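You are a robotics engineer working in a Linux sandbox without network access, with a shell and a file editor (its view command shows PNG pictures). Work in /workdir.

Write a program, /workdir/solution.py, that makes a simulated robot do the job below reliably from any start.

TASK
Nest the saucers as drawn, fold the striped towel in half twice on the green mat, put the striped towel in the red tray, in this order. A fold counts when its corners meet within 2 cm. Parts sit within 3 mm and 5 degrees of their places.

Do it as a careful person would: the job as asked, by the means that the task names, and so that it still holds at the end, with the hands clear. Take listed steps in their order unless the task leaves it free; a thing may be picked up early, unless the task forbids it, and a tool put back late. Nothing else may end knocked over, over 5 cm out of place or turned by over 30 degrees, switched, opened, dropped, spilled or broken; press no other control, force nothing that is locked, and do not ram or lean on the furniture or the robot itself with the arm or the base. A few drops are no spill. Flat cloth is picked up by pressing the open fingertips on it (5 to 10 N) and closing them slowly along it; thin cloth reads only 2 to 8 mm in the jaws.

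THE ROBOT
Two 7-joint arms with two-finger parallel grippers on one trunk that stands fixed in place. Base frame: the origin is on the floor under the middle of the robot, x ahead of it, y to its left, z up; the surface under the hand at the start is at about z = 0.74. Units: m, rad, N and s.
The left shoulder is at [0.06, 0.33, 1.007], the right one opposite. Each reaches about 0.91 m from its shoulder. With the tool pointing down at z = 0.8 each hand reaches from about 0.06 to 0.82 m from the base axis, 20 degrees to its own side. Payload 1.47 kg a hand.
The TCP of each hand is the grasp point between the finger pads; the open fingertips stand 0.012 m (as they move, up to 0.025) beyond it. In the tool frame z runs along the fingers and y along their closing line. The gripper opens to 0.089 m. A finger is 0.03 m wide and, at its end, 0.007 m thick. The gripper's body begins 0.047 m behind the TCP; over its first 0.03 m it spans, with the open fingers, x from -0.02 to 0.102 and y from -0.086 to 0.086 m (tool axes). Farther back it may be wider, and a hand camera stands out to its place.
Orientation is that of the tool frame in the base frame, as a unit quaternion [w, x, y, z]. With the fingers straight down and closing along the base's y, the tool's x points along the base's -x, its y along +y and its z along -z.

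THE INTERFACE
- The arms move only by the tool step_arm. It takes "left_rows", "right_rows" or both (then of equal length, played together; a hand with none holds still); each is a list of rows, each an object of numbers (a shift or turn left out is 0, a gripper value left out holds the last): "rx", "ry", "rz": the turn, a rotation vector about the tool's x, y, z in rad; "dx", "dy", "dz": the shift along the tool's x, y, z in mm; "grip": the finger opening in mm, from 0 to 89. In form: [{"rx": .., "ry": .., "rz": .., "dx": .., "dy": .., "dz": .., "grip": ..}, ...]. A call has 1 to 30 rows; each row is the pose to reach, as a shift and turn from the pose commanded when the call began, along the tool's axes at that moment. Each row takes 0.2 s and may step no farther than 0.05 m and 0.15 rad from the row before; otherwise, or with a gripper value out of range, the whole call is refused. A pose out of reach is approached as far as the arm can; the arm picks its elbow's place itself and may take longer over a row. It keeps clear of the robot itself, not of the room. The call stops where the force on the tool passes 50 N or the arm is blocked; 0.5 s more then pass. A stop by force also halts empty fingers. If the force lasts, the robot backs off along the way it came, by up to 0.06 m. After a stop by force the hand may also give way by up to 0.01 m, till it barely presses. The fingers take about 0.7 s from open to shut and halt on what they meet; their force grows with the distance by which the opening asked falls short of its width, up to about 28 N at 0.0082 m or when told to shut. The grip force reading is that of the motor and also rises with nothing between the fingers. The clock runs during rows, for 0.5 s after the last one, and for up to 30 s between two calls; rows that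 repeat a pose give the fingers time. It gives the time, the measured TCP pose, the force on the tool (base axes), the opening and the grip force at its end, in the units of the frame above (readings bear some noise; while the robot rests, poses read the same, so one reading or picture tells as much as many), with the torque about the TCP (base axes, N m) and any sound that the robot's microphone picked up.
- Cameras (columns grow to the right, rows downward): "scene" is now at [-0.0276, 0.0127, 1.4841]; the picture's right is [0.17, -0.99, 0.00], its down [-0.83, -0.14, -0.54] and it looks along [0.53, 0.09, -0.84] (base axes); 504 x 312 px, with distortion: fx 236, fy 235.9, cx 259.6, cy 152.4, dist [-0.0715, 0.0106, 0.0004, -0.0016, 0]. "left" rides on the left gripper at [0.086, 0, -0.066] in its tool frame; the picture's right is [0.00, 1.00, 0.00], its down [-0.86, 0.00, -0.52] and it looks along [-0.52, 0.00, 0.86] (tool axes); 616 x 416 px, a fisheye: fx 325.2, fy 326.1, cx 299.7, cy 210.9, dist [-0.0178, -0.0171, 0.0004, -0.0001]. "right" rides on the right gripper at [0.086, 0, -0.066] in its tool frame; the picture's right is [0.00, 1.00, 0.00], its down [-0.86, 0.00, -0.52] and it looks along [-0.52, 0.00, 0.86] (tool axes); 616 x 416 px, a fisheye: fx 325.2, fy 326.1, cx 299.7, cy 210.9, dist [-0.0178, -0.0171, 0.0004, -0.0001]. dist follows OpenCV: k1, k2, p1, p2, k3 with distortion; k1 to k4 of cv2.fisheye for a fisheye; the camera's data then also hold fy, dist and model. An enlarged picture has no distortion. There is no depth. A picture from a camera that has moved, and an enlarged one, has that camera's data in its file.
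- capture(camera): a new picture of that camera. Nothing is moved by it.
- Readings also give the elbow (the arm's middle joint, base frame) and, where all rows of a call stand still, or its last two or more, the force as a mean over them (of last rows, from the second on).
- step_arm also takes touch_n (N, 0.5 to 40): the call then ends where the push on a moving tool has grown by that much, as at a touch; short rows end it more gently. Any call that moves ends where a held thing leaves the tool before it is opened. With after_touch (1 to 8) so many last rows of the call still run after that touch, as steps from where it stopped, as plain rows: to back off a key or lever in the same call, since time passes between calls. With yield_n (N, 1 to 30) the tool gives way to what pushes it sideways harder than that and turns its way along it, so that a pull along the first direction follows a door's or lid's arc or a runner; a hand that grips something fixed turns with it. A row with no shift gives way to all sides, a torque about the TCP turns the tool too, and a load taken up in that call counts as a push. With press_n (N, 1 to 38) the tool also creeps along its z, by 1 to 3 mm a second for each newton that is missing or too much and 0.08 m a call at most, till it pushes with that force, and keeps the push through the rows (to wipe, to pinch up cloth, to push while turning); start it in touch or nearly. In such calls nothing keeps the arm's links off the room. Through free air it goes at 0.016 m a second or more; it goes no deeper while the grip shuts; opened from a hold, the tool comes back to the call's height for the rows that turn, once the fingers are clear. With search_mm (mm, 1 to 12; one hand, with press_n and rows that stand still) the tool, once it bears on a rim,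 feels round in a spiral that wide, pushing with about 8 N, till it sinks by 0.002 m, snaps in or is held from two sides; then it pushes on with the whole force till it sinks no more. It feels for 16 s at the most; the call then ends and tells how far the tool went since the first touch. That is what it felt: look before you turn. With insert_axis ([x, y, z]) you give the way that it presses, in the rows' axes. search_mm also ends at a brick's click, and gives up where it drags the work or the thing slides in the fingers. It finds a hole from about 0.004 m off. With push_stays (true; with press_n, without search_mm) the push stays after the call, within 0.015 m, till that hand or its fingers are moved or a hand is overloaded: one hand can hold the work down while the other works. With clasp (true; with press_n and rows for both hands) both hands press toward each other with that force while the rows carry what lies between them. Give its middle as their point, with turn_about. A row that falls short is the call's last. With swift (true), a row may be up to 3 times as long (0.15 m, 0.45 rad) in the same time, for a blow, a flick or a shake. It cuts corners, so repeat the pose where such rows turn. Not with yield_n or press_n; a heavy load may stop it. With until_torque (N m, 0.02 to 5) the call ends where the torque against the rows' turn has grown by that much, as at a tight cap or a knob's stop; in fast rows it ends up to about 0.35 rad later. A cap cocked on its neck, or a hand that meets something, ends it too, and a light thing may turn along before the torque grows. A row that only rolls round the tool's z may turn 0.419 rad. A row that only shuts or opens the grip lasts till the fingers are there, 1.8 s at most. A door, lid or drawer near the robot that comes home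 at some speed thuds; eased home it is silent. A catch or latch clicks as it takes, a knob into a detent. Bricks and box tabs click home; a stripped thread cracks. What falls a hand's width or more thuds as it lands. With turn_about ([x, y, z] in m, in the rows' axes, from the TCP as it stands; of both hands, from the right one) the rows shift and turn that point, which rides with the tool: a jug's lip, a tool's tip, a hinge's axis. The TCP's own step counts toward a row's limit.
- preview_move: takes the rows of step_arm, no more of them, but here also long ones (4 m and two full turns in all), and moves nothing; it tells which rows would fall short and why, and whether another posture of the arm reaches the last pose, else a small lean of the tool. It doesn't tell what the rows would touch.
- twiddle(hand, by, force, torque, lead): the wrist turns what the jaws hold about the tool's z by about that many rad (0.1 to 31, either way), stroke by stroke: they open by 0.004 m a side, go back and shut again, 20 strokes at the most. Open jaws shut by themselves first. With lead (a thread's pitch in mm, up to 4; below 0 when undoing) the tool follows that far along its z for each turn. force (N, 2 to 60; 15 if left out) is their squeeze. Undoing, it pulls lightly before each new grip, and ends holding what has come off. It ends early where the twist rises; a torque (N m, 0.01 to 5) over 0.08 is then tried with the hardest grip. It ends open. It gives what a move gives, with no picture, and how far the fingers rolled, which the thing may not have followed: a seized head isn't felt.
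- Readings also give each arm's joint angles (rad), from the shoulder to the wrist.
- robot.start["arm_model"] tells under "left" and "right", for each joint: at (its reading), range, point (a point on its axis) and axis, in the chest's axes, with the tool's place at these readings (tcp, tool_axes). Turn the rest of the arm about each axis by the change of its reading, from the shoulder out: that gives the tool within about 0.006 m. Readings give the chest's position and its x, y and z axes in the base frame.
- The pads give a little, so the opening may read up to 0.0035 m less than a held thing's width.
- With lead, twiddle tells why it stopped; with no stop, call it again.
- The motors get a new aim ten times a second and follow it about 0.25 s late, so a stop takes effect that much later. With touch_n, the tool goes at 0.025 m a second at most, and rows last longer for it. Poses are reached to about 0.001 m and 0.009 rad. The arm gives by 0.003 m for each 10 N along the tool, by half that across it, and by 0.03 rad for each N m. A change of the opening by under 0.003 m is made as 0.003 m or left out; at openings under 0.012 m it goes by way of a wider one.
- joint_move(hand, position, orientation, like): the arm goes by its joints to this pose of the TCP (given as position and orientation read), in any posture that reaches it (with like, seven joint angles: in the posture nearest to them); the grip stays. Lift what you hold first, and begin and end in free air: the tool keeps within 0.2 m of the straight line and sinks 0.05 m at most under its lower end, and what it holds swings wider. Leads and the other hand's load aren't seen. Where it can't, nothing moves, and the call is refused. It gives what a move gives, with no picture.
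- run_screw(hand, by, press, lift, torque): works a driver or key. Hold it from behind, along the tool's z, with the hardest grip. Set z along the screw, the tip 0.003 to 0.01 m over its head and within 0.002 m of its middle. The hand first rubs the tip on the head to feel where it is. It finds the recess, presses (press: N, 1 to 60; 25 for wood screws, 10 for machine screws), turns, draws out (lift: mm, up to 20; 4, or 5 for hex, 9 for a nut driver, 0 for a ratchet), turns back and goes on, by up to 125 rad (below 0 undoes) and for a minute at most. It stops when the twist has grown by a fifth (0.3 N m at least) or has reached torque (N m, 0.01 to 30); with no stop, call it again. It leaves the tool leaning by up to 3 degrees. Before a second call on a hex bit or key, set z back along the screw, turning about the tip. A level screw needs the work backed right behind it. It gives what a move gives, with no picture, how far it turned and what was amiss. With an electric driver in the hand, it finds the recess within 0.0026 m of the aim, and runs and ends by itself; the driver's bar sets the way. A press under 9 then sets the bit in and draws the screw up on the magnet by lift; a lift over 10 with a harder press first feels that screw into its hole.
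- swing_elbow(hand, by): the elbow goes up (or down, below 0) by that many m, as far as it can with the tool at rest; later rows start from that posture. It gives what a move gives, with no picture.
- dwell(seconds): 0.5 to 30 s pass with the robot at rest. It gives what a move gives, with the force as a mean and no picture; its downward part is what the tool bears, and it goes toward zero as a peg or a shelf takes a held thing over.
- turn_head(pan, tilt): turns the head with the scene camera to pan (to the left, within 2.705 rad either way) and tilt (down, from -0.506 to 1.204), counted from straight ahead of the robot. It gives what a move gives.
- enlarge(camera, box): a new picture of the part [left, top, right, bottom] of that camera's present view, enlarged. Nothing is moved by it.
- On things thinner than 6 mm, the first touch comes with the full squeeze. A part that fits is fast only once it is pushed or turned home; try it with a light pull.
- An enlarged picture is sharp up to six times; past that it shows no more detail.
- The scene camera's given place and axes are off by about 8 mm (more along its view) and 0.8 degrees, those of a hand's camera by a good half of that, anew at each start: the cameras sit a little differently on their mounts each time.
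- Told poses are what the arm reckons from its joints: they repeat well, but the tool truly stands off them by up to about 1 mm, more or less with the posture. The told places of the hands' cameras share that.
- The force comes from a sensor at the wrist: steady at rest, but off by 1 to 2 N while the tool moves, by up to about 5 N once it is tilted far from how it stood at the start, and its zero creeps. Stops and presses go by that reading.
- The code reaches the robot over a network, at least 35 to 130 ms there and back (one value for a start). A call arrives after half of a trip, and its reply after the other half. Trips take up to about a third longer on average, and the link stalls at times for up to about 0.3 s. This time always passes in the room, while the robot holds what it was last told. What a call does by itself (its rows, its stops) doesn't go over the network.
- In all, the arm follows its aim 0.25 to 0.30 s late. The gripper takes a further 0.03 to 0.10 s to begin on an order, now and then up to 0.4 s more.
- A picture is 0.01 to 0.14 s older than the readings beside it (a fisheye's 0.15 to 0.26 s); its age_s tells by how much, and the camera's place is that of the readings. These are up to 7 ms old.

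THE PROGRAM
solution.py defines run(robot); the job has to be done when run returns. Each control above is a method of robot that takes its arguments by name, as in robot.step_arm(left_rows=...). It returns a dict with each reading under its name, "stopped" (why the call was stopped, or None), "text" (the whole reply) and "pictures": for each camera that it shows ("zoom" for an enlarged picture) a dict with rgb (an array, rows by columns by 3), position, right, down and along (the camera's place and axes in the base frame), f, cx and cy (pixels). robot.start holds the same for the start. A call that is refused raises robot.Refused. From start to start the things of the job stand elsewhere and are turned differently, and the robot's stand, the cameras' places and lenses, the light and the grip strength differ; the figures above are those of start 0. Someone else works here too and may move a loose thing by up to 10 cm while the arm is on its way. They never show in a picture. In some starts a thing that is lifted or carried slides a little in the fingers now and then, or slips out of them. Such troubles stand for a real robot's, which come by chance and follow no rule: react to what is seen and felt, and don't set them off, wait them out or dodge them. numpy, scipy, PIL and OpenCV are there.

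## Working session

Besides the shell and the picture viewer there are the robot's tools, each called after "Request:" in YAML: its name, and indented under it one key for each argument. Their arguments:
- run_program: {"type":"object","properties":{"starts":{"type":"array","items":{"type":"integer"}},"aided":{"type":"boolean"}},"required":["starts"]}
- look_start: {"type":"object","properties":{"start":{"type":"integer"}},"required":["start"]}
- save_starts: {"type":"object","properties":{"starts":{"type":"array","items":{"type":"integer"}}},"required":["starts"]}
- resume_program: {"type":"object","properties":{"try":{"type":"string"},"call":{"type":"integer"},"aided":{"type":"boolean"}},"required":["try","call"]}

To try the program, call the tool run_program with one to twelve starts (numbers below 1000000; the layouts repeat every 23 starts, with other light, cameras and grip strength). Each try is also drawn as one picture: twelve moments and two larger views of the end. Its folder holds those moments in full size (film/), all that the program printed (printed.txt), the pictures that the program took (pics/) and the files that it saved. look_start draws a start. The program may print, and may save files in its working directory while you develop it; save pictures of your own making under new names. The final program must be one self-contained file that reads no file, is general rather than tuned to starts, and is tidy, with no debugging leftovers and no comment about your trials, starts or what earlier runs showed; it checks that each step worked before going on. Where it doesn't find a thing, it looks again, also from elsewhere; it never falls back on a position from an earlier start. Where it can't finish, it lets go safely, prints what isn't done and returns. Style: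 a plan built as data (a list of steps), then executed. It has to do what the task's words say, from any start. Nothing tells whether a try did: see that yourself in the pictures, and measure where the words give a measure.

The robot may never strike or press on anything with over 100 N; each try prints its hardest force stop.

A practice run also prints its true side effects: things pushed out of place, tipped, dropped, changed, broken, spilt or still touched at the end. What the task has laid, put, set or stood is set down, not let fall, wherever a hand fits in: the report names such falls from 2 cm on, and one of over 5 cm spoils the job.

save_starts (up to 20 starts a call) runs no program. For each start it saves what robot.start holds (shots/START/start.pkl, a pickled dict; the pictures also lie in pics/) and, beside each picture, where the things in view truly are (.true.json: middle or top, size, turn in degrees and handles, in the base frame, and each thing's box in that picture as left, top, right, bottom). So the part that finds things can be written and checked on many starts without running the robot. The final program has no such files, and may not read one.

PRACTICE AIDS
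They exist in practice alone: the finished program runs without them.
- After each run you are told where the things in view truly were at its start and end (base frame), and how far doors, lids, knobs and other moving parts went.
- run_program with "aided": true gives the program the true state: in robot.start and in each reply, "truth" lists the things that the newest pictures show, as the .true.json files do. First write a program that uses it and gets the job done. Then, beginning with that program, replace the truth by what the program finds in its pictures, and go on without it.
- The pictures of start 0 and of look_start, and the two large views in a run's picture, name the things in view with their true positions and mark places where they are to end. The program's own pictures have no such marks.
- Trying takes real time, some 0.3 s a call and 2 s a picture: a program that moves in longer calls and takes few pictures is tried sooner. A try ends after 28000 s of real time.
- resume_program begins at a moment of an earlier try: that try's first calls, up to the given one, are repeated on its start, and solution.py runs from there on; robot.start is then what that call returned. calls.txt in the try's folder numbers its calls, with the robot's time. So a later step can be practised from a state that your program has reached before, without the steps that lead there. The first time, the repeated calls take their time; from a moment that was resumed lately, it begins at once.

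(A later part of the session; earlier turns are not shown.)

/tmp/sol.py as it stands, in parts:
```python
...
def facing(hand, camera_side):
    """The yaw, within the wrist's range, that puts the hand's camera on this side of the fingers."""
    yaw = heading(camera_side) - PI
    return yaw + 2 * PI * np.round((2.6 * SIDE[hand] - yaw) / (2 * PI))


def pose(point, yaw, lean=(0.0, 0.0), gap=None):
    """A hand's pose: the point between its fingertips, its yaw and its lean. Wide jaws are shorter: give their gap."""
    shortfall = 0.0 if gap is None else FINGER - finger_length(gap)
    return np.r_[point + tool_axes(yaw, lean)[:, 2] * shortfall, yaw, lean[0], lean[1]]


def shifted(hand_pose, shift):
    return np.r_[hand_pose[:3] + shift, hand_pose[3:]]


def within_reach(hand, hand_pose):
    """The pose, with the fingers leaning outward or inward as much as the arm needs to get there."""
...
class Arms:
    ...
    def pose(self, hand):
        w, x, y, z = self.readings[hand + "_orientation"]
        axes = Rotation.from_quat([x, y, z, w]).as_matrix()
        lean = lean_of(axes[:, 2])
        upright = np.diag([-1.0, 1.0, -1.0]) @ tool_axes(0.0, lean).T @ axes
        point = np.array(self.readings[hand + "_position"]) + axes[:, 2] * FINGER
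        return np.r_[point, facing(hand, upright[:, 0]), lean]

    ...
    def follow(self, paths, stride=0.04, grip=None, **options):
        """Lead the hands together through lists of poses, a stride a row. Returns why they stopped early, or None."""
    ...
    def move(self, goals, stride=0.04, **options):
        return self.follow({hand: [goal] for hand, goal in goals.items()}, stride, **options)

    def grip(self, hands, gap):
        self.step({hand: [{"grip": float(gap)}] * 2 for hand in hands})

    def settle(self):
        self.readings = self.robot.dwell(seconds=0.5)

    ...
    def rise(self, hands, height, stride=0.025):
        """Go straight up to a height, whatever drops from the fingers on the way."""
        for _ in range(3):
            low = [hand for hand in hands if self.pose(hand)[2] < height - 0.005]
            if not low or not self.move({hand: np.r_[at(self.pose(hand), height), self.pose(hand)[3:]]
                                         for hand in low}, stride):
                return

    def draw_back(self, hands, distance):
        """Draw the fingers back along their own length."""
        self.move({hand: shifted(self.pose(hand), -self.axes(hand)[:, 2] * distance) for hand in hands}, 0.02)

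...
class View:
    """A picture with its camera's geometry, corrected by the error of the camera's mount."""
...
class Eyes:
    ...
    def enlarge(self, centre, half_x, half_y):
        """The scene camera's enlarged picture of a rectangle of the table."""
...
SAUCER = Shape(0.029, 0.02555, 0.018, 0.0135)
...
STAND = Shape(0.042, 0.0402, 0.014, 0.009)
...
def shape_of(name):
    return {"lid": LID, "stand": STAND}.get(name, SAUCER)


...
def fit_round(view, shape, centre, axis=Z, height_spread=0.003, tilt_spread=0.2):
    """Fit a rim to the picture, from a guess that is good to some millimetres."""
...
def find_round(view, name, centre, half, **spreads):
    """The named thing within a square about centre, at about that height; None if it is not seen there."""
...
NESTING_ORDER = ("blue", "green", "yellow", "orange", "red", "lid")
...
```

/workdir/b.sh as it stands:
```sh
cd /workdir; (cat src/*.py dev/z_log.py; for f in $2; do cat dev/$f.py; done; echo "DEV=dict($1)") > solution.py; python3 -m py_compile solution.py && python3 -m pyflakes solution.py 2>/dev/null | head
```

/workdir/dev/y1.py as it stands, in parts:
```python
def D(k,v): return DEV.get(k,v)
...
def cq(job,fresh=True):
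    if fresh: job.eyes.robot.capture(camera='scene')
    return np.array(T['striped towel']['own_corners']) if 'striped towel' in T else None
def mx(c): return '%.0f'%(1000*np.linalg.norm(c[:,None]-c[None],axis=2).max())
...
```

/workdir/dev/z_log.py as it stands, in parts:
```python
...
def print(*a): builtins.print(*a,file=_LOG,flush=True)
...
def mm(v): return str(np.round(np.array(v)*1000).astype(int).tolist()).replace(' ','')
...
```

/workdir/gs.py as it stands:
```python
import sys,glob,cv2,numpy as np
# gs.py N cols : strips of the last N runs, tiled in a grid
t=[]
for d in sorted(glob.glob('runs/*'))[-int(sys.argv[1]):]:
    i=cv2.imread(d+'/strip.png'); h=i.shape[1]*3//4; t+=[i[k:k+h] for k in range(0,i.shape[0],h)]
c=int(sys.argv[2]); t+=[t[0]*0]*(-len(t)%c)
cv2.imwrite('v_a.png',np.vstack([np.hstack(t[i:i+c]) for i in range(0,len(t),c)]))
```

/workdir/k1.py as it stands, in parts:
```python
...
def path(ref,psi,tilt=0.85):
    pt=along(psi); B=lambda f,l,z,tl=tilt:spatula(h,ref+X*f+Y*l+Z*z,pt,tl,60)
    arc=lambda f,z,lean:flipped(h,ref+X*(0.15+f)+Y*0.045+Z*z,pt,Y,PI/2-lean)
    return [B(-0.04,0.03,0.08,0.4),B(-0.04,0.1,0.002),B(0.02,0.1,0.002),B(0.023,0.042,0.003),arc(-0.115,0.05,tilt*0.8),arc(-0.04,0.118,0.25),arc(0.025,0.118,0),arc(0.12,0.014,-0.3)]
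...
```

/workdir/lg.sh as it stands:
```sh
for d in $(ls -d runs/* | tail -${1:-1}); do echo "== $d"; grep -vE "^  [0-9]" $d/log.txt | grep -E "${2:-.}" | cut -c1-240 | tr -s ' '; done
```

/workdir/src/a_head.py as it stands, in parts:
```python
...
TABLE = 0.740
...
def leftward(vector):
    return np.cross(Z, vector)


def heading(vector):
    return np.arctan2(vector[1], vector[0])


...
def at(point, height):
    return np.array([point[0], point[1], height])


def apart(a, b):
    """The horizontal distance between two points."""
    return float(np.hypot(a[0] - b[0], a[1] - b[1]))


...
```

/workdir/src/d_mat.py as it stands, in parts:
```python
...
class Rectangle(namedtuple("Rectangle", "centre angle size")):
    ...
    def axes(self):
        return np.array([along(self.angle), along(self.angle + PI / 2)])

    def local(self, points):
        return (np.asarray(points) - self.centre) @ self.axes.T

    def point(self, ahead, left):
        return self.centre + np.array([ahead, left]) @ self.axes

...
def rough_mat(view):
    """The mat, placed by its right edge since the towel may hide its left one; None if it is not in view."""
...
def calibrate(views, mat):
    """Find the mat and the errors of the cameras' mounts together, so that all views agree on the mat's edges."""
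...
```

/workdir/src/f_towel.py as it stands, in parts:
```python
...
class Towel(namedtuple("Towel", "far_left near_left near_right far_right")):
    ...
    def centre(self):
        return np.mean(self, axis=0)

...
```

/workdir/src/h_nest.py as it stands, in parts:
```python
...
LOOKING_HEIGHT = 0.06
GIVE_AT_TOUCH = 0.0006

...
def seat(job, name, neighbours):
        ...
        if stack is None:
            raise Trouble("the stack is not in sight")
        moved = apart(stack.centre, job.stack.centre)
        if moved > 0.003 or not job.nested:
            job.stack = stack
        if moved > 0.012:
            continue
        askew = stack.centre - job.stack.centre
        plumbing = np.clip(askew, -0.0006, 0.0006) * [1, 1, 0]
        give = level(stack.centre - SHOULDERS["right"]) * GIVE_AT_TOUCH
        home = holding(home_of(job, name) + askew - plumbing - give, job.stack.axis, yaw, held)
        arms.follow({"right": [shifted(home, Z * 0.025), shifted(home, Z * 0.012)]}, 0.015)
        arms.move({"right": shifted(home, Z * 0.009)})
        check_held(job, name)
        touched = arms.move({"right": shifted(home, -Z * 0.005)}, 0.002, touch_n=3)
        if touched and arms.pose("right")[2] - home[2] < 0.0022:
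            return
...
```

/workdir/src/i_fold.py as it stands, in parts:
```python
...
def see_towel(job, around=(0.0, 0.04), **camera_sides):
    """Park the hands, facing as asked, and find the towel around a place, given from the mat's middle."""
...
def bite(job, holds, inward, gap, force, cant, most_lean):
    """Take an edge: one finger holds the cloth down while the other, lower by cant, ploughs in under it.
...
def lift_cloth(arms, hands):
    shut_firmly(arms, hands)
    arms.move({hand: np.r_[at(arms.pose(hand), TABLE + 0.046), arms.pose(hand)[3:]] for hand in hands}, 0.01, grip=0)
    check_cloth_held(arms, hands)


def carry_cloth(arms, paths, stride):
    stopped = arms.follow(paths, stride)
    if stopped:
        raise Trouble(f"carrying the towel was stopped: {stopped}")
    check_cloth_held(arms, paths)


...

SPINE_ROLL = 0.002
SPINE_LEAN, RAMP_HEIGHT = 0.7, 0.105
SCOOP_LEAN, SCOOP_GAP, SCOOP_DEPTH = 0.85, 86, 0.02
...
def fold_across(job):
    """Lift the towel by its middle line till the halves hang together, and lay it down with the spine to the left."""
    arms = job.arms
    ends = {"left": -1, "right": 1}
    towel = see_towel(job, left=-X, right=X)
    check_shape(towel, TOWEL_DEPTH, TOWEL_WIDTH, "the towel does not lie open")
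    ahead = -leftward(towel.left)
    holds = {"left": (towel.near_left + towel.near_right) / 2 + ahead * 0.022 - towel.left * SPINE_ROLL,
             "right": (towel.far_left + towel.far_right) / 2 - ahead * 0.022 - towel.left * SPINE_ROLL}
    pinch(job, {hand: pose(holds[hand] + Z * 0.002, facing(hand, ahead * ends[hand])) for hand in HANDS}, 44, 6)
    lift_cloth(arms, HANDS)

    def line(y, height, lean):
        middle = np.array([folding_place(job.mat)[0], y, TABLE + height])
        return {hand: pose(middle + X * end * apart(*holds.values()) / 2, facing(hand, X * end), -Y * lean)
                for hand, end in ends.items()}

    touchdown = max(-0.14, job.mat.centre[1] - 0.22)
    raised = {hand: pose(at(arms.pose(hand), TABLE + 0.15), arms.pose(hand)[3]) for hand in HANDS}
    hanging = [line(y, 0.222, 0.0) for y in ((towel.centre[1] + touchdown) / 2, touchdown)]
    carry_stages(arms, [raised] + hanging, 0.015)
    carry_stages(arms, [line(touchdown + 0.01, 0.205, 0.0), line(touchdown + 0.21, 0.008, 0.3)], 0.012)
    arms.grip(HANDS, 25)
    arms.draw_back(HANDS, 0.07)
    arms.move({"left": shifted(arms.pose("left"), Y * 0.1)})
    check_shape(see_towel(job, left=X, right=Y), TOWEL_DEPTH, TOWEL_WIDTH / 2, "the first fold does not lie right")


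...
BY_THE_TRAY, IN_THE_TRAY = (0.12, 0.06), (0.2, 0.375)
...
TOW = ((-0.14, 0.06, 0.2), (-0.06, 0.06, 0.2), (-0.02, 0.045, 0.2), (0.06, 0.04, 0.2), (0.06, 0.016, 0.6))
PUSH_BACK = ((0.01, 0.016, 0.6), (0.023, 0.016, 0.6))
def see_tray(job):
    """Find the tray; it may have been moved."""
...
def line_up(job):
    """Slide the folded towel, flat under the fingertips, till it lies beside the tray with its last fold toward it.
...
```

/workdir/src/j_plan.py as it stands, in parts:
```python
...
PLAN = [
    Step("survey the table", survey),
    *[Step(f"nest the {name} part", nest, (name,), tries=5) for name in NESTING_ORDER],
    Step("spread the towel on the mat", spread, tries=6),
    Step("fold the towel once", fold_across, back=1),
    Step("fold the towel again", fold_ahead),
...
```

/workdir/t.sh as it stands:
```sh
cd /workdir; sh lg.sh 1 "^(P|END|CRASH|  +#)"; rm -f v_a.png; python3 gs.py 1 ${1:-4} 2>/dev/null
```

```bash
cd /workdir; ls runs/191_start1000/pics | tr '\n' ' ' | cut -c1-1500; cat runs/191_start1000/pics/010_right.json; cat > /tmp/rp.py <<'E'
import sys,json,glob,os
sys.path.insert(0,'/workdir/dev')
from clean_v1 import *
from PIL import Image
np.set_printoptions(precision=1,suppress=True,linewidth=200)
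def load(f):
    p=json.load(open(f[:-4]+'.json')); p['rgb']=np.asarray(Image.open(f).convert('RGB')); return p
def body(p): return np.array([p['right'],p['down'],p['along']]).T
d=sys.argv[1]; fs=sorted(glob.glob(d+'/pics/*.png')); fs=[f for f in fs if not os.path.basename(f).startswith('000')]
sc=[f for f in fs if 'scene' in f]; zo=[f for f in fs if 'zoom' in f]; ri=[f for f in fs if 'right' in f]
print([os.path.basename(f) for f in fs[:12]])
E
python3 /tmp/rp.py runs/191_start1000
```

```text
000_left.json 000_left.png 000_right.json 000_right.png 000_scene.json 000_scene.png 005_scene.json 005_scene.png 007_scene.json 007_scene.png 008_zoom.json 008_zoom.png 011_right.json 011_right.png 015_right.json 015_right.png 020_right.json 020_right.png 024_right.json 024_right.png 026_zoom.json 026_zoom.png 030_right.json 030_right.png 034_right.json 034_right.png 038_right.json 038_right.png 045_right.json 045_right.png 055_right.json 055_right.png 058_zoom.json 058_zoom.png 062_right.json 062_right.png 067_right.json 067_right.png 073_right.json 073_right.png 083_right.json 083_right.png 086_zoom.json 086_zoom.png 090_right.json 090_right.png 094_right.json 094_right.png 100_right.json 100_right.png 110_right.json 110_right.png 114_zoom.json 114_zoom.png 118_right.json 118_right.png 122_right.json 122_right.png 128_right.json 128_right.png 138_right.json 138_right.png 140_zoom.json 140_zoom.png 143_right.json 143_right.png 148_right.json 148_right.png 153_right.json 153_right.png 162_right.json 162_right.png 165_zoom.json 165_zoom.png 168_right.json 168_right.png 173_right.json 173_right.png 178_right.json 178_right.png 187_right.json 187_right.png 189_zoom.json 189_zoom.png 193_zoom.json 193_zoom.png 201_zoom.json 201_zoom.png 204_zoom.json 204_zoom.png 212_zoom.json 212_zoom.png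 216_zoom.json 216_zoom.png 226_zoom.json 226_zoom.png 227_zoom.json 227_zoom.png 230_zoom.json 230_zoom.png 251_zoom.json 251_zoom.png 252_zoom.json 252_zoom.png 255_zoom.json 255_zoom.png 274
['005_scene.png', '007_scene.png', '008_zoom.png', '011_right.png', '015_right.png', '020_right.png', '024_right.png', '026_zoom.png', '030_right.png', '034_right.png', '038_right.png', '045_right.png']cat: runs/191_start1000/pics/010_right.json: No such file or directory
```

```bash
cd /workdir; cat >> /tmp/rp.py <<'E'
head=load(sc[1]); mat=rough_mat(View('scene',load(sc[0]),body(load(sc[0]))))
views=[View('scene',load(zo[0]),body(head))]+[View('right',load(f),body(load(f))) for f in ri[:4]]
mat,mounts=calibrate(views,mat)
st=None; Hs={'blue':0.0295,'green':0.043,'yellow':0.0565,'orange':0.070,'red':0.0835,'lid':0.0905}
for f in ri[4:]:
    p=load(f); v=View('right',p,body(p),mounts['right'])
    if st is None:
        g=v.position+v.axes[:,2]*((0.76-v.position[2])/v.axes[2,2])
        st=find_round(v,'stand',g,0.15,tilt_spread=0.03); print('stand',st.centre*1000,'yaw'); s0=st.centre.copy(); cur=s0.copy()
        continue
    if apart(v.position,cur)>0.17: continue
    out=''
    s=fit_round(v,STAND,cur,height_spread=0.001,tilt_spread=0.01)
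    if s.support>0.25: out+=f' stand {(s.centre-s0)*1000} sup {s.support:.2f} |'
    for n in NESTING_ORDER:
        k=NESTING_ORDER.index(n); h=s0[2]-STAND.rim+STAND.seat+min(k,5)*SAUCER.seat+shape_of(n).rim-(0.0015 if n=='lid' else 0)
        q=find_round(v,n,at(cur,h),0.04,height_spread=0.002,tilt_spread=0.03)
        if q and q.support>0.8 and apart(q.centre,cur)<0.01 and abs(q.centre[2]-h)<0.004: out+=f' {n} {(q.centre-at(s0,h))*1000} {q.support:.2f}'
    if out: print(os.path.basename(f)[:3],'camyaw %.0f'%np.degrees(heading(v.position-cur)),out)
E
for s in 1000 1002 1005 1001; do (python3 /tmp/rp.py runs/191_start$s > /tmp/o$s 2>&1 &) ; done; sleep 45; for s in 1000 1002 1005 1001; do echo == $s; tail -n +2 /tmp/o$s; done
```

```text
== 1000
stand [ 554.9 -207.4  759.9] yaw
045 camyaw 87  stand [-0.1  0.1 -0.1] sup 1.00 |
055 camyaw 88  stand [-0.1  0.1  0.5] sup 0.64 | blue [-0.4  0.6  0.5] 0.93
073 camyaw 86  stand [-0.   0.2 -0.3] sup 0.88 | blue [-0.2  0.   0.1] 1.00
083 camyaw 88  stand [-0.1 -0.1 -0.1] sup 0.64 | green [-0.2  0.2  1.3] 0.92
100 camyaw 87  stand [ 0.   0.2 -1.2] sup 0.62 | green [-0.1 -0.8  0.5] 1.00
110 camyaw 89  stand [-0.1 -0.   0.3] sup 0.50 | yellow [-1.4  0.6 -1. ] 0.92
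128 camyaw 89  stand [ 0.1  0.4 -1.8] sup 0.62 | yellow [-1.   0.7 -1. ] 1.00
138 camyaw 89  stand [-0.3 -0.2 -0.8] sup 0.54 | orange [-1.7  0.  -1. ] 0.94
153 camyaw 86  stand [ 0.   0.2 -0.3] sup 0.50 | orange [-1.4  0.  -0.8] 1.00
162 camyaw 89  stand [-0.3 -0.2 -0.2] sup 0.53 | red [-1.2 -0.5 -0. ] 0.92
178 camyaw 85  stand [ 0.1  0.1 -0.4] sup 0.54 | red [-0.9 -0.7 -0.4] 1.00
187 camyaw 90  stand [-0.3 -0.1 -0.6] sup 0.57 | lid [-1.4  1.5  0.6] 1.00
== 1002
stand [ 554.9 -406.7  759.8] yaw
045 camyaw 90  stand [-0.1  0.1 -0.2] sup 1.00 |
055 camyaw 89  stand [ 1.  -0.2  0.5] sup 0.67 | blue [-0.3  0.2  0.2] 0.97
073 camyaw 92  stand [ 0.6 -0.1 -0.3] sup 0.86 | blue [-0.5 -0.2 -0. ] 1.00
082 camyaw 90  stand [ 0.6 -0.3 -0.2] sup 0.61 | green [-0.5  0.2  1.1] 0.94
100 camyaw 92  stand [ 0.3  2.7 -1.4] sup 0.40 | green [-0.5 -0.4  0.3] 1.00
110 camyaw 90  stand [ 0.7 -0.3 -0.5] sup 0.57 | yellow [-1.2  0.1 -0.8] 0.94
130 camyaw 91  stand [-0.3 -7.6 -2.7] sup 0.39 | yellow [-1.   0.1 -0.7] 1.00
139 camyaw 90  stand [ 0.4 -0.1  0.4] sup 0.50 | orange [-1.4  0.7 -0.8] 0.96
155 camyaw 94  stand [ 0.7 -0.2  0.2] sup 0.49 | orange [-1.2  0.6 -0.8] 1.00
164 camyaw 90  stand [ 0.8 -0.3 -0. ] sup 0.53 | red [-0.6  0.8 -0. ] 0.93
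195 camyaw 91  stand [ 0.5 -0.1 -0.6] sup 0.50 | red [-0.8  0.5 -0.5] 1.00
203 camyaw 92  stand [ 0.6 -0.1  0.4] sup 0.57 | lid [-1.6  2.1  0.6] 1.00
== 1005
stand [ 605.7 -407.3  760. ] yaw
045 camyaw 94  stand [ 0.   0.1 -0.3] sup 1.00 |
054 camyaw 91  stand [-0.1 -0.3 -0.2] sup 0.58 | blue [-1.  -0.1  0.2] 0.99
061 camyaw 129  stand [ 0.8  0.1 -0.3] sup 0.61 | blue [-0.7  0.2  0. ] 0.97
066 camyaw 128  stand [ 1.7 -0.6 -0.6] sup 0.53 | blue [-0.7  0.4  0.4] 0.90
072 camyaw 95  stand [-0.2  0.  -0.3] sup 0.88 | blue [-1.1 -0.5  0.2] 1.00
082 camyaw 91  stand [ 0.  -0.4 -0.6] sup 0.65 | green [-1.4  0.2  0.7] 0.94
100 camyaw 94  stand [-0.4 -0.1 -0.4] sup 0.67 | green [-1.8 -0.5  0.5] 1.00
110 camyaw 92  stand [-0.2 -0.  -0.4] sup 0.54 | yellow [-1.4  0.8 -0.5] 0.94
127 camyaw 94  stand [-0.3 -0.1 -0.6] sup 0.58 | yellow [-1.5  0.4 -0.6] 1.00
136 camyaw 92  stand [-0.2 -0.1 -0.1] sup 0.58 | orange [-1.8  0.2 -0.8] 0.94
152 camyaw 93  stand [-0.4  0.2 -0.8] sup 0.54 | orange [-2.1  0.3 -0.8] 1.00
161 camyaw 91  stand [-0.1  0.1 -0.3] sup 0.50 | red [-2.4  0.8  0.1] 0.94
192 camyaw 93  stand [-0.5  0.1 -0.4] sup 0.50 | red [-2.6  0.2 -0.5] 1.00
200 camyaw 92  stand [-0.1 -0.1 -0.5] sup 0.51 | lid [-2.7  2.3  0.7] 1.00
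== 1001
stand [ 605.9 -407.   760.3] yaw
044 camyaw 82  stand [ 0.4 -0.   0.1] sup 1.00 |
054 camyaw 87  stand [-0.  -0.1 -0.1] sup 0.64 | blue [-0.2  0.5  0.7] 0.97
066 camyaw 158  stand [ 1.1  0.  -0.5] sup 0.35 |
072 camyaw 83  stand [ 0.3  0.1 -0.3] sup 0.93 | blue [-0.1 -0.2  0.2] 1.00
082 camyaw 88  stand [0.1 0.  0.5] sup 0.60 | green [-0.1 -0.3  1. ] 0.94
100 camyaw 82  stand [ 0.4  0.3 -2.1] sup 0.58 | green [ 0.1 -1.3  0.6] 1.00
110 camyaw 84  stand [ 0.1 -0.1 -0. ] sup 0.54 | yellow [ 0.2 -0.4 -0.8] 0.94
129 camyaw 80  stand [ 0.6  0.2 -1.1] sup 0.65 | yellow [ 0.6 -0.3 -0.6] 1.00
138 camyaw 87  stand [-0.1  0.2  0.1] sup 0.50 | orange [-0.6  0.7 -0.6] 0.94
144 camyaw -167  stand [ 0.7 -0.4  0.4] sup 0.29 |
154 camyaw 83  stand [ 0.5 -0.2 -0.1] sup 0.49 | orange [-0.1  0.1 -0.7] 1.00
163 camyaw 87  stand [-0.1  0.1  0.1] sup 0.44 | red [-0.6  0.6  0.7] 0.93
179 camyaw 80  stand [ 0.5  0.2 -0.1] sup 0.46 | red [0.  0.1 0.1] 1.00
188 camyaw 89  stand [-0.2  0.1 -0.2] sup 0.51 | lid [-0.4  2.2  0.6] 1.00
```

```bash
cd /workdir; grep -E "^P" runs/186_start6/log.txt runs/187_start13/log.txt runs/190_start6/log.txt | cut -d: -f2 | cut -c1-200
cat > dev/y12.py <<'E'
_stow0=stow
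def stow(job):
    arms = job.arms
    towel, tray = line_up(job)
    def pr(tag,pic=0):
        c=cq(job); h=arms.pose('left')[:3]
        if c is None: return
        L=lambda q: mm(np.r_[tray.local(q),q[2]-TABLE])
        print('P',tag,'max',mx(c),'Bf',L(c[0]),'Tf',L(c[3]),'Tn',L(c[2]),'Bn',L(c[1]),'F',arms.readings['left_ft_force'],'hand',mm(tray.local(h)),'z%.1f'%((h[2]-TABLE)*1000))
        if pic: STRIP.append(job.eyes.enlarge(at(tray.point(-0.04,-0.03),TABLE+0.01),0.10,0.13).rgb)
    forward = leftward(towel.left)
    place = (towel.near_left + towel.near_right) / 2 - forward * 0.03
    bite(job, {"left": (place, facing("left", towel.left))}, -forward, 46, 9, 0.007, 0.18)
    lift_cloth(arms, ["left"])
    def over(left, height, lean=0.2):
        goal = pose(at(tray.point(0, left), TABLE + height), facing("left", tray.axes[0]), -tray.axes[1] * lean)
        return shifted(goal, Z * 0.02 * abs(within_reach("left", goal)[4] - goal[4]))
    carry_cloth(arms, {"left": [over(*stage) for stage in TOW if stage[0] > min(tray.local(place)[1], 0.05)]}, 0.02); pr('towed')
    for w in PUSH_BACK: carry_cloth(arms, {"left": [over(*w)]}, 0.01)
    arms.grip(["left"], 22)
    arms.draw_back(["left"], 0.08)
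    towel, tray = see_towel(job, IN_THE_TRAY, left=X), see_tray(job); pr('free',1)
    print('P outline',''.join(mm(tray.local(q)) for q in towel))
    x=tray.local(towel.far_right)[0]+D('sx',0.028); y0=D('y0',-0.064); yaw=facing('left',tray.axes[0])
    P=lambda l,h: pose(at(tray.point(x,l),h),yaw)
    arms.follow({'left':[P(y0,TABLE+0.06),P(y0,TABLE+0.016)]},0.03,grip=0)
    t=arms.move({'left':P(y0,TABLE+0.005)},D('ds',0.0005),touch_n=D('tn',1.0)); arms.settle(); pr('touched %s'%bool(t))
    h=arms.pose('left')[2]
    for s in D('ss',(0.016,)):
        arms.move({'left':P(y0-s,h)},0.003); pr('stroked %s'%s)
    arms.rise(['left'],TABLE+0.05); pr('up',1)
PLAN[-1]=PLAN[-1]._replace(action=stow)
E
sh b.sh "a=2,ss=(0.008,0.016)" "r0 mt y1 y12"
```

```text
P pick 202.6 203.7
P lined 26 max 21 mid [2,-2] N [20,1] F [-4,0] dz [1,6,1,2]
P at [-8,-245] rot -2 tray [-2,-1]
P bitten 9.2 max 21 rel Bf
P lifted 3.6 max 20 rel Bf
P at (-0.15, 0.06) 3.6 max 21 rel Bf
P at (-0.08, 0.06) 3.6 max 22 rel Bf
P at (-0.02, 0.05) 3.6 max 29 rel Bf
P at (0.02, 0.04) 3.6 max 24 rel Bf
P at (0.06, 0.04) 3.6 max 24 rel Bf
P at (0.06, 0.016, 0.6) 3.6 max 24 rel Bf
P at (0.02, 0.016, 0.6) 3.6 max 19 rel Bf
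P at (0.008, 0.016, 0.6) 3.6 max 19 rel Bf
P free 21.6 max 18 rel Bf
P f1 74 N [-1,-7] F [-1,-1] at [322,-116]
P held 2.3 2.3 depth [21,26] w [47,51] F [-2,0] viserr [2,-3]
P f2 106 max 12 mid [0,-2] N [11,-3] F [-1,0] dz [1,6,4,2]
P seen [-92,-303] rot 89
P seen [4,-237] rot 5
P lined 119 max 19 mid [-5,-3] N [19,-1] F [-1,-1] dz [1,6,4,2]
P at [5,-237] rot 5 tray [-2,-1]
P tray 4.0 139 max 17 mid [-4,3] N [17,-1] F [1,1] dz [5,10,7,7]
P pick 202.6 203.6
P seen [-88,-452] rot 87
P seen [7,-256] rot 3
P lined 16 max 10 mid [5,2] N [10,-1] F [-1,-1] dz [1,6,3,3]
P at [9,-255] rot 3 tray [-2,-1]
P tray 10.4 36 max 17 mid [-5,5] N [14,2] F [0,0] dz [5,17,7,8]
```

Request:
resume_program:
  try: "184_start6"
  call: 112
  aided: true

```text
start 6: the program ran to its end; ended at 267 s after 50 calls; force stops 0; side effects: none; picture: runs/194_start6/film.png
truly, at the start (base frame, m): blue mixing saucer middle [0.29, -0.413, 0.753], turned 78.0 degrees; green mixing saucer middle [0.463, -0.311, 0.755], turned -106.0 degrees; yellow mixing saucer middle [0.37, -0.28, 0.755], turned -143.0 degrees; orange mixing saucer middle [0.528, -0.409, 0.754], turned 123.0 degrees; red mixing saucer middle [0.392, -0.403, 0.755], turned 78.0 degrees; saucer lid middle [0.248, -0.294, 0.76], turned 140.0 degrees; striped towel middle [0.306, 0.424, 0.728], its own corners [[0.482, 0.558, 0.664], [0.184, 0.556, 0.632], [0.178, 0.246, 0.684], [0.431, 0.212, 0.744]], 78% lying open; green mat top [0.425, 0.05, 0.74], turned -90.0 degrees; linen tray top [0.625, 0.425, 0.744], turned -90.0 degrees; saucer board middle [0.425, -0.305, 0.743], turned -90.0 degrees; saucer stand middle [0.555, -0.257, 0.753], turned -90.0 degrees; red tray middle [0.625, 0.425, 0.752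], turned -90.0 degrees
truly, at the end (base frame, m): blue mixing saucer middle [0.29, -0.413, 0.753], turned 78.0 degrees; green mixing saucer middle [0.463, -0.311, 0.755], turned -106.0 degrees; yellow mixing saucer middle [0.37, -0.28, 0.755], turned -143.0 degrees; orange mixing saucer middle [0.528, -0.409, 0.754], turned 123.0 degrees; red mixing saucer middle [0.392, -0.403, 0.755], turned 78.0 degrees; saucer lid middle [0.248, -0.294, 0.76], turned 140.0 degrees; striped towel middle [0.613, 0.395, 0.749], its own corners [[0.51, 0.325, 0.745], [0.516, 0.333, 0.761], [0.516, 0.324, 0.748], [0.51, 0.326, 0.748]], 26% lying open; green mat top [0.425, 0.05, 0.74], turned -90.0 degrees; linen tray top [0.625, 0.425, 0.744], turned -90.0 degrees; red tray middle [0.625, 0.425, 0.752], turned -90.0 degrees; saucer board middle [0.425, -0.305, 0.743], turned -90.0 degrees; saucer leaflet middle [0.879, 0.215, 0.873], turned -90.0 degrees; saucer stand middle [0.555, -0.257, 0.753], turned -90.0 degrees
```

```bash
cd /workdir; sh t.sh 3
```

```text
== runs/194_start6
P pick 202.6 203.6
P lined 16 max 10 mid [4,1] N [10,-1] F [-1,0] dz [1,6,3,3]
P at [8,-255] rot 3 tray [-2,-1]
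P towed max 20 Bf [-102,-78,5] Tf [-102,-78,7] Tn [-96,-83,8] Bn [-97,-63,10] F [-0.6, -0.3, 0.2] hand [0,61] z16.5
P free max 17 Bf [-113,-98,5] Tf [-113,-98,7] Tn [-107,-100,8] Bn [-109,-84,14] F [-0.7, -0.6, 0.0] hand [-222,76] z239.5
P outline [108,-88][118,50][-104,51][-101,-88]
P touched True max 17 Bf [-113,-98,5] Tf [-113,-98,8] Tn [-107,-100,8] Bn [-108,-84,13] F [-0.8, -0.5, 0.7] hand [-74,-64] z9.4
P stroked 0.008 max 19 Bf [-113,-99,5] Tf [-113,-98,8] Tn [-107,-100,8] Bn [-106,-90,20] F [-0.9, -0.5, 1.6] hand [-73,-72] z8.9
P stroked 0.016 max 20 Bf [-113,-99,5] Tf [-113,-98,8] Tn [-107,-100,8] Bn [-106,-95,23] F [-0.8, 0.2, 0.6] hand [-73,-80] z9.8
P up max 19 Bf [-113,-99,5] Tf [-113,-98,8] Tn [-107,-100,8] Bn [-107,-91,21] F [-0.6, -0.3, -0.4] hand [-74,-80] z49.4
```

```bash
cd /workdir; grep -E "^P (f1|held|f2|lined|tray)" runs/1[678]*/log.txt | grep -v "tray 0" | sed 's#runs/##; s#/log.txt:P##' | cut -c1-130 | tail -95
```

```text
160_start2 held 2.5 2.8 depth [23,26] w [38,14] F [-8,-3] viserr [3,0]
160_start2 f2 39 max 23 mid [-10,10] N [16,15] F [-7,-1] dz [1,6,5,4]
160_start2 tray 58 max 28 mid [-7,19] N [17,5] F [-5,6] dz [5,11,8,9]
161_start2 held 2.5 2.8 depth [23,26] w [42,29] F [-6,-3] viserr [2,0]
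161_start2 f2 46 max 23 mid [-13,3] N [13,9] F [-6,-1] dz [1,6,5,3]
162_start2 held 2.5 2.5 depth [19,28] w [47,49] F [-6,-3] viserr [2,-1]
162_start2 f2 45 max 18 mid [-1,-10] N [17,3] F [-5,-1] dz [1,5,2,2]
164_start0 f1 53 N [-5,-6] F [-2,-4] at [325,-119]
164_start0 held 2.4 2.4 depth [17,26] w [47,51] F [-6,-5] viserr [3,-3]
164_start0 f2 85 max 18 mid [3,-4] N [17,1] F [-4,-2] dz [1,6,1,2]
164_start0 tray 104 max 18 mid [10,9] N [13,-10] F [1,6] dz [5,10,5,7]
164_start11 f1 74 N [-2,-6] F [0,-2] at [325,-100]
164_start11 held 2.5 2.5 depth [18,26] w [47,50] F [-4,-4] viserr [1,-3]
164_start11 f2 106 max 14 mid [-1,0] N [14,0] F [-4,-3] dz [1,6,3,2]
164_start11 tray 125 max 27 mid [10,20] N [15,-2] F [-1,4] dz [5,10,5,8]
164_start19 f1 55 N [-4,-7] F [-1,0] at [336,-119]
164_start19 held 2.4 2.4 depth [14,24] w [44,49] F [-6,-3] viserr [2,-3]
164_start19 f2 87 max 19 mid [4,1] N [18,1] F [-5,0] dz [1,6,1,3]
164_start19 tray 105 max 24 mid [12,11] N [18,-2] F [-2,6] dz [5,10,5,8]
164_start22 f1 75 N [-3,-8] F [-1,-8] at [341,-117]
164_start22 held 2.3 2.3 depth [15,26] w [45,50] F [-6,-10] viserr [0,-5]
164_start22 f2 107 max 20 mid [3,-3] N [19,1] F [-5,-7] dz [1,6,1,2]
164_start22 tray 125 max 37 mid [19,20] N [19,4] F [1,2] dz [5,9,5,8]
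164_start9 f1 53 N [-4,-8] F [-5,-14] at [333,-117]
164_start9 held 2.4 2.4 depth [14,25] w [46,50] F [-8,-16] viserr [-2,-11]
164_start9 f2 85 max 24 mid [-4,-8] N [20,3] F [-7,-14] dz [1,4,1,1]
164_start9 tray 103 max 95 mid [56,68] N [15,-4] F [-7,5] dz [21,16,12,36]
165_start11 tray 37 max 29 mid [-13,3] N [19,-1] F [-11,-3] dz [5,10,8,7]
166_start11 tray 32 max 68 mid [24,9] N [24,21] F [56,6] dz [5,9,5,5]
167_start11 tray 36 max 25 mid [-11,3] N [23,0] F [-4,-3] dz [5,10,8,8]
168_start11 tray 36 max 38 mid [-25,-3] N [15,-1] F [-9,-4] dz [5,10,8,9]
169_start11 tray 42 max 20 mid [-8,3] N [18,2] F [-4,-5] dz [5,10,8,7]
170_start11 tray 50 max 18 mid [-7,4] N [15,-1] F [0,-4] dz [5,16,8,6]
171_start22 tray 38 max 19 mid [7,9] N [17,-8] F [-4,-5] dz [5,10,5,8]
173_start9 lined 17 max 25 [3,-227] rot 3 tray [-10,-2]
173_start9 tray 7.9 37 max 21 mid [-5,-3] N [16,-1] F [-5,-15] dz [5,16,7,7]
174_start12 f1 54 N [-4,-5] F [-2,0] at [324,-120]
174_start12 held 2.3 2.3 depth [18,27] w [45,47] F [-5,-2] viserr [4,-2]
174_start12 f2 86 max 17 mid [7,2] N [16,2] F [-4,-1] dz [1,6,1,3]
174_start12 lined 99 max 20 [4,-225] rot 3 tray [-1,-1]
174_start12 tray 3.2 119 max 16 mid [-3,3] N [15,-2] F [-9,-1] dz [5,10,7,7]
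174_start13 f1 74 N [-2,-5] F [-3,-12] at [336,-120]
174_start13 held 2.3 2.3 depth [17,28] w [47,50] F [-6,-13] viserr [0,-7]
174_start13 f2 106 max 24 mid [-4,-7] N [19,4] F [-7,-13] dz [1,4,2,1]
174_start13 lined 120 max 24 [4,-226] rot 2 tray [-2,-1]
174_start13 tray 10.4 140 max 29 mid [-11,-8] N [22,6] F [-2,-15] dz [5,8,7,5]
174_start18 f1 57 N [3,-8] F [0,2] at [382,-95]
174_start18 held 2.3 2.3 depth [22,26] w [49,50] F [-1,2] viserr [4,-2]
174_start18 f2 89 max 14 mid [6,-3] N [13,2] F [1,6] dz [1,6,2,2]
174_start18 lined 114 max 19 [-31,-228] rot 1 tray [1,-3]
174_start18 tray 10.7 134 max 21 mid [-9,-1] N [20,6] F [2,6] dz [5,9,8,6]
174_start21 f1 57 N [-1,-12] F [-2,-7] at [400,-114]
174_start21 held 2.4 2.4 depth [13,23] w [46,50] F [-6,-8] viserr [0,-5]
174_start21 f2 88 max 18 mid [5,-4] N [17,2] F [-6,-7] dz [1,6,1,2]
174_start21 lined 102 max 24 [-22,-227] rot 4 tray [-2,-1]
174_start21 tray 3.2 122 max 24 mid [-8,-3] N [21,-2] F [-9,-7] dz [5,10,7,6]
174_start6 f1 77 N [-2,-7] F [0,0] at [324,-119]
174_start6 held 2.4 2.4 depth [15,25] w [46,49] F [-4,-1] viserr [2,-2]
174_start6 f2 109 max 17 mid [4,-1] N [16,1] F [-4,-1] dz [1,6,1,2]
174_start6 lined 134 max 26 [-9,-230] rot -1 tray [1,-1]
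174_start6 tray 2.8 154 max 27 mid [-11,-4] N [25,2] F [-6,-1] dz [5,10,7,6]
174_start8 f1 58 N [-5,-3] F [-3,-1] at [336,-123]
174_start8 held 2.3 2.3 depth [18,27] w [45,47] F [-7,-2] viserr [3,-1]
174_start8 f2 90 max 19 mid [6,2] N [18,3] F [-6,-2] dz [1,5,1,3]
174_start8 lined 115 max 27 [-7,-226] rot 1 tray [0,1]
174_start8 tray 3.2 135 max 27 mid [-8,-2] N [26,5] F [-11,-5] dz [5,10,6,7]
176_start8 lined 16 max 63 mid [-16,-11] N [43,45] F [-2,-7] dz [1,7,1,3]
176_start8 tray 2.3 37 max 116 mid [0,60] N [35,-108] F [-5,-1] dz [5,8,5,8]
177_start6 lined 27 max 21 mid [2,-3] N [20,3] F [-4,-1] dz [1,5,1,2]
177_start6 tray 10.4 47 max 23 mid [-7,-3] N [20,2] F [-10,-2] dz [5,9,7,6]
180_start6 lined 44 max 18 mid [4,-2] N [17,1] F [-4,0] dz [1,6,1,2]
180_start6 tray 10.8 79 max 21 mid [-1,-4] N [3,2] F [0,-1] dz [6,26,9,8]
182_start6 held 2.4 2.4 depth [23,33] w [44,41] F [-6,-1] viserr [2,-1]
182_start6 f2 45 max 17 mid [3,6] N [16,3] F [-6,-1] dz [1,5,2,3]
183_start6 held 2.4 2.4 depth [21,27] w [46,52] F [-2,-1] viserr [3,-1]
184_start6 held 2.4 2.4 depth [22,28] w [46,50] F [-3,-1] viserr [3,-1]
184_start6 f2 33 max 13 mid [2,2] N [12,-2] F [-2,0] dz [1,6,3,3]
184_start6 lined 47 max 19 mid [-3,-1] N [18,4] F [-1,-1] dz [1,6,4,3]
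184_start6 tray 10.0 81 max 27 mid [-9,-3] N [17,2] F [-17,5] dz [6,13,16,12]
186_start6 lined 26 max 21 mid [2,-2] N [20,1] F [-4,0] dz [1,6,1,2]
187_start13 f1 74 N [-1,-7] F [-1,-1] at [322,-116]
187_start13 held 2.3 2.3 depth [21,26] w [47,51] F [-2,0] viserr [2,-3]
187_start13 f2 106 max 12 mid [0,-2] N [11,-3] F [-1,0] dz [1,6,4,2]
187_start13 lined 119 max 19 mid [-5,-3] N [19,-1] F [-1,-1] dz [1,6,4,2]
187_start13 tray 4.0 139 max 17 mid [-4,3] N [17,-1] F [1,1] dz [5,10,7,7]
```

```bash
cd /workdir; python3 - <<'E'
p='src/i_fold.py'; s=open(p).read()
s=s.replace("SPINE_ROLL = 0.002\n","SPINE_ROLL, SPINE_SKEW = 0.0035, 0.0025\n")
s=s.replace('''    holds = {"left": (towel.near_left + towel.near_right) / 2 + ahead * 0.022 - towel.left * SPINE_ROLL,
             "right": (towel.far_left + towel.far_right) / 2 - ahead * 0.022 - towel.left * SPINE_ROLL}
''','''    middles = {"left": (towel.near_left + towel.near_right) / 2, "right": (towel.far_left + towel.far_right) / 2}
    holds = {hand: middles[hand] - ahead * end * 0.022 - towel.left * (SPINE_ROLL + end * SPINE_SKEW)
             for hand, end in ends.items()}
''')
open(p,'w').write(s)
p='src/h_nest.py'; s=open(p).read()
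s=s.replace("GIVE_AT_TOUCH = 0.0006","GIVE_AT_TOUCH = 0.0003").replace("np.clip(askew, -0.0006, 0.0006)","np.clip(askew, -0.0008, 0.0008)")
open(p,'w').write(s)
p='dev/y12.py'; s=open(p).read()
s=s.replace("    x=tray.local(towel.far_right)","    if not D('ss',()): return\n    x=tray.local(towel.far_right)")
open(p,'w').write(s)
E
sh b.sh "only='towel'" "y1 y12"
```

```text
(no output)
```

Request:
run_program:
  starts: [6,13,9]
  aided: true

```text
start 6: the program ran to its end; ended at 254 s after 146 calls; force stops 0; side effects: none; picture: runs/195_start6/film.png
truly, at the start (base frame, m): blue mixing saucer middle [0.29, -0.413, 0.753], turned 78.0 degrees; green mixing saucer middle [0.463, -0.311, 0.755], turned -106.0 degrees; yellow mixing saucer middle [0.37, -0.28, 0.755], turned -143.0 degrees; orange mixing saucer middle [0.528, -0.409, 0.754], turned 123.0 degrees; red mixing saucer middle [0.392, -0.403, 0.755], turned 78.0 degrees; saucer lid middle [0.248, -0.294, 0.76], turned 140.0 degrees; striped towel middle [0.306, 0.424, 0.728], its own corners [[0.482, 0.558, 0.664], [0.184, 0.556, 0.632], [0.178, 0.246, 0.684], [0.431, 0.212, 0.744]], 78% lying open; green mat top [0.425, 0.05, 0.74], turned -90.0 degrees; linen tray top [0.625, 0.425, 0.744], turned -90.0 degrees; saucer board middle [0.425, -0.305, 0.743], turned -90.0 degrees; saucer stand middle [0.555, -0.257, 0.753], turned -90.0 degrees; red tray middle [0.625, 0.425, 0.752], turned -90.0 degrees
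truly, at the end (base frame, m): blue mixing saucer middle [0.29, -0.413, 0.753], turned 78.0 degrees; green mixing saucer middle [0.463, -0.311, 0.755], turned -106.0 degrees; yellow mixing saucer middle [0.37, -0.28, 0.755], turned -143.0 degrees; orange mixing saucer middle [0.528, -0.409, 0.754], turned 123.0 degrees; red mixing saucer middle [0.392, -0.403, 0.755], turned 78.0 degrees; saucer lid middle [0.248, -0.294, 0.76], turned 140.0 degrees; striped towel middle [0.619, 0.396, 0.749], its own corners [[0.528, 0.324, 0.745], [0.515, 0.343, 0.762], [0.523, 0.324, 0.748], [0.524, 0.324, 0.747]], 26% lying open; green mat top [0.425, 0.05, 0.74], turned -90.0 degrees; linen tray top [0.625, 0.425, 0.744], turned -90.0 degrees; saucer board middle [0.425, -0.305, 0.743], turned -90.0 degrees; red tray middle [0.625, 0.425, 0.752], turned -90.0 degrees; saucer stand middle [0.555, -0.257, 0.753], turned -90.0 degrees

start 13: the program ran to its end; ended at 251 s after 141 calls; force stops 0; side effects: none; picture: runs/195_start13/film.png
truly, at the start (base frame, m): blue mixing saucer middle [0.266, -0.488, 0.755], turned 103.0 degrees; green mixing saucer middle [0.461, -0.361, 0.755], turned -27.0 degrees; yellow mixing saucer middle [0.363, -0.389, 0.755], turned -35.0 degrees; orange mixing saucer middle [0.503, -0.523, 0.755], turned -64.0 degrees; red mixing saucer middle [0.362, -0.537, 0.755], turned 153.0 degrees; saucer lid middle [0.233, -0.381, 0.759], turned 87.0 degrees; striped towel middle [0.342, 0.168, 0.742], its own corners [[0.518, 0.355, 0.773], [0.231, 0.402, 0.741], [0.17, -0.015, 0.727], [0.462, -0.058, 0.744]], 100% lying open; green mat top [0.425, -0.1, 0.74], turned -90.0 degrees; linen tray top [0.625, 0.275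, 0.744], turned -90.0 degrees; saucer stand middle [0.555, -0.407, 0.753], turned -90.0 degrees; saucer board middle [0.425, -0.455, 0.743], turned -90.0 degrees; red tray middle [0.625, 0.275, 0.752], turned -90.0 degrees
truly, at the end (base frame, m): blue mixing saucer middle [0.266, -0.488, 0.755], turned 103.0 degrees; green mixing saucer middle [0.461, -0.361, 0.755], turned -27.0 degrees; yellow mixing saucer middle [0.363, -0.389, 0.755], turned -35.0 degrees; orange mixing saucer middle [0.503, -0.523, 0.755], turned -64.0 degrees; red mixing saucer middle [0.362, -0.537, 0.755], turned 153.0 degrees; saucer lid middle [0.233, -0.381, 0.759], turned 87.0 degrees; striped towel middle [0.611, 0.247, 0.749], its own corners [[0.503, 0.175, 0.745], [0.496, 0.194, 0.747], [0.498, 0.2, 0.746], [0.548, 0.174, 0.774]], 27% lying open; green mat top [0.425, -0.1, 0.74], turned -90.0 degrees; linen tray top [0.625, 0.275, 0.744], turned -90.0 degrees; saucer board middle [0.425, -0.455, 0.743], turned -90.0 degrees; saucer stand middle [0.555, -0.407, 0.753], turned -90.0 degrees; red tray middle [0.625, 0.275, 0.752], turned -90.0 degrees

start 9: the program ran to its end; ended at 225 s after 123 calls; force stops 0; side effects: none; picture: runs/195_start9/film.png
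truly, at the start (base frame, m): blue mixing saucer middle [0.3, -0.492, 0.755], turned 109.0 degrees; green mixing saucer middle [0.508, -0.407, 0.755], turned -90.0 degrees; yellow mixing saucer middle [0.422, -0.375, 0.755], turned -93.0 degrees; orange mixing saucer middle [0.5, -0.564, 0.753], turned -112.0 degrees; red mixing saucer middle [0.419, -0.503, 0.755], turned -90.0 degrees; saucer lid middle [0.329, -0.388, 0.76], turned 105.0 degrees; striped towel middle [0.38, 0.195, 0.739], its own corners [[0.461, 0.433, 0.708], [0.231, 0.356, 0.677], [0.301, -0.047, 0.742], [0.586, 0.045, 0.744]], 99% lying open; green mat top [0.475, -0.1, 0.74], turned -90.0 degrees; linen tray top [0.675, 0.275, 0.744], turned -90.0 degrees; saucer board middle [0.475, -0.455, 0.743], turned -90.0 degrees; saucer stand middle [0.605, -0.407, 0.753], turned -90.0 degrees
truly, at the end (base frame, m): blue mixing saucer middle [0.3, -0.492, 0.755], turned 109.0 degrees; green mixing saucer middle [0.508, -0.407, 0.755], turned -90.0 degrees; yellow mixing saucer middle [0.422, -0.375, 0.755], turned -93.0 degrees; orange mixing saucer middle [0.5, -0.564, 0.753], turned -112.0 degrees; red mixing saucer middle [0.419, -0.503, 0.755], turned -90.0 degrees; saucer lid middle [0.329, -0.388, 0.76], turned 105.0 degrees; striped towel middle [0.664, 0.25, 0.75], its own corners [[0.564, 0.179, 0.745], [0.567, 0.188, 0.75], [0.562, 0.174, 0.748], [0.563, 0.18, 0.746]], 27% lying open; green mat top [0.475, -0.1, 0.74], turned -90.0 degrees; linen tray top [0.675, 0.275, 0.744], turned -90.0 degrees; saucer board middle [0.475, -0.455, 0.743], turned -90.0 degrees; saucer stand middle [0.605, -0.407, 0.753], turned -90.0 degrees; red tray middle [0.675, 0.275, 0.752], turned -90.0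 degrees
```

```bash
cd /workdir; sh lg.sh 3 "^(P|CRASH|  +#|fold|put|spread|Not|while|Done)"
```

```text
== runs/195_start13
P f1 73 N [21,-3] F [21,34] at [309,-121]
P held 2.3 2.9 depth [26,7] w [49,55] F [19,35] viserr [-8,-17]
P f2 105 max 56 mid [-24,-20] N [-14,-1] F [20,35] dz [1,2,2,6]
P lined 119 max 58 mid [-23,-25] N [-13,-1] F [17,38] dz [1,1,2,7]
P at [11,-259] rot 4 tray [-2,-1]
P towed max 60 Bf [-109,-80,5] Tf [-71,-95,11] Tn [-115,-54,6] Bn [-116,-61,8] F [-0.1, -0.1, 0.0] hand [-2,59] z14.7
P free max 63 Bf [-120,-99,5] Tf [-75,-100,34] Tn [-125,-74,6] Bn [-127,-80,7] F [0.1, 0.0, 0.0] hand [-224,226] z238.3
P outline [107,-92][110,37][-97,58][-112,-92]
Done.
== runs/195_start6
P f1 77 N [-4,-5] F [0,-3] at [325,-121]
P held 2.4 2.4 depth [24,31] w [46,51] F [-4,-4] viserr [1,-3]
P f2 109 max 16 mid [-1,-3] N [16,-2] F [-3,-2] dz [1,6,3,2]
P lined 124 max 16 mid [1,-3] N [15,0] F [-3,-3] dz [1,6,2,2]
P at [12,-260] rot 3 tray [1,-1]
P towed max 29 Bf [-85,-85,5] Tf [-88,-84,6] Tn [-88,-89,8] Bn [-99,-62,10] F [-0.4, -0.4, 0.3] hand [2,60] z17.4
P free max 29 Bf [-98,-100,5] Tf [-102,-100,7] Tn [-103,-100,8] Bn [-111,-81,22] F [-0.6, -0.4, -0.1] hand [-227,76] z240.1
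P outline [92,-87][117,50][-104,42][-90,-88]
Done.
== runs/195_start9
P f1 55 N [-2,-6] F [0,-2] at [325,-119]
P held 2.4 2.4 depth [23,28] w [47,52] F [-2,-3] viserr [2,-5]
P f2 87 max 14 mid [0,-4] N [14,-3] F [-1,-1] dz [1,6,4,2]
P lined 101 max 13 mid [2,-4] N [13,0] F [-1,-1] dz [1,6,3,2]
P at [7,-261] rot 4 tray [-4,-4]
P towed max 17 Bf [-104,-60,5] Tf [-104,-59,7] Tn [-106,-67,8] Bn [-100,-51,10] F [0.0, 1.0, 0.8] hand [2,61] z18.1
P free max 15 Bf [-107,-95,5] Tf [-108,-94,6] Tn [-109,-100,8] Bn [-104,-86,10] F [-0.3, -0.1, -0.5] hand [-271,226] z239.7
P outline [106,-95][113,47][-103,49][-106,-96]
Done.
```

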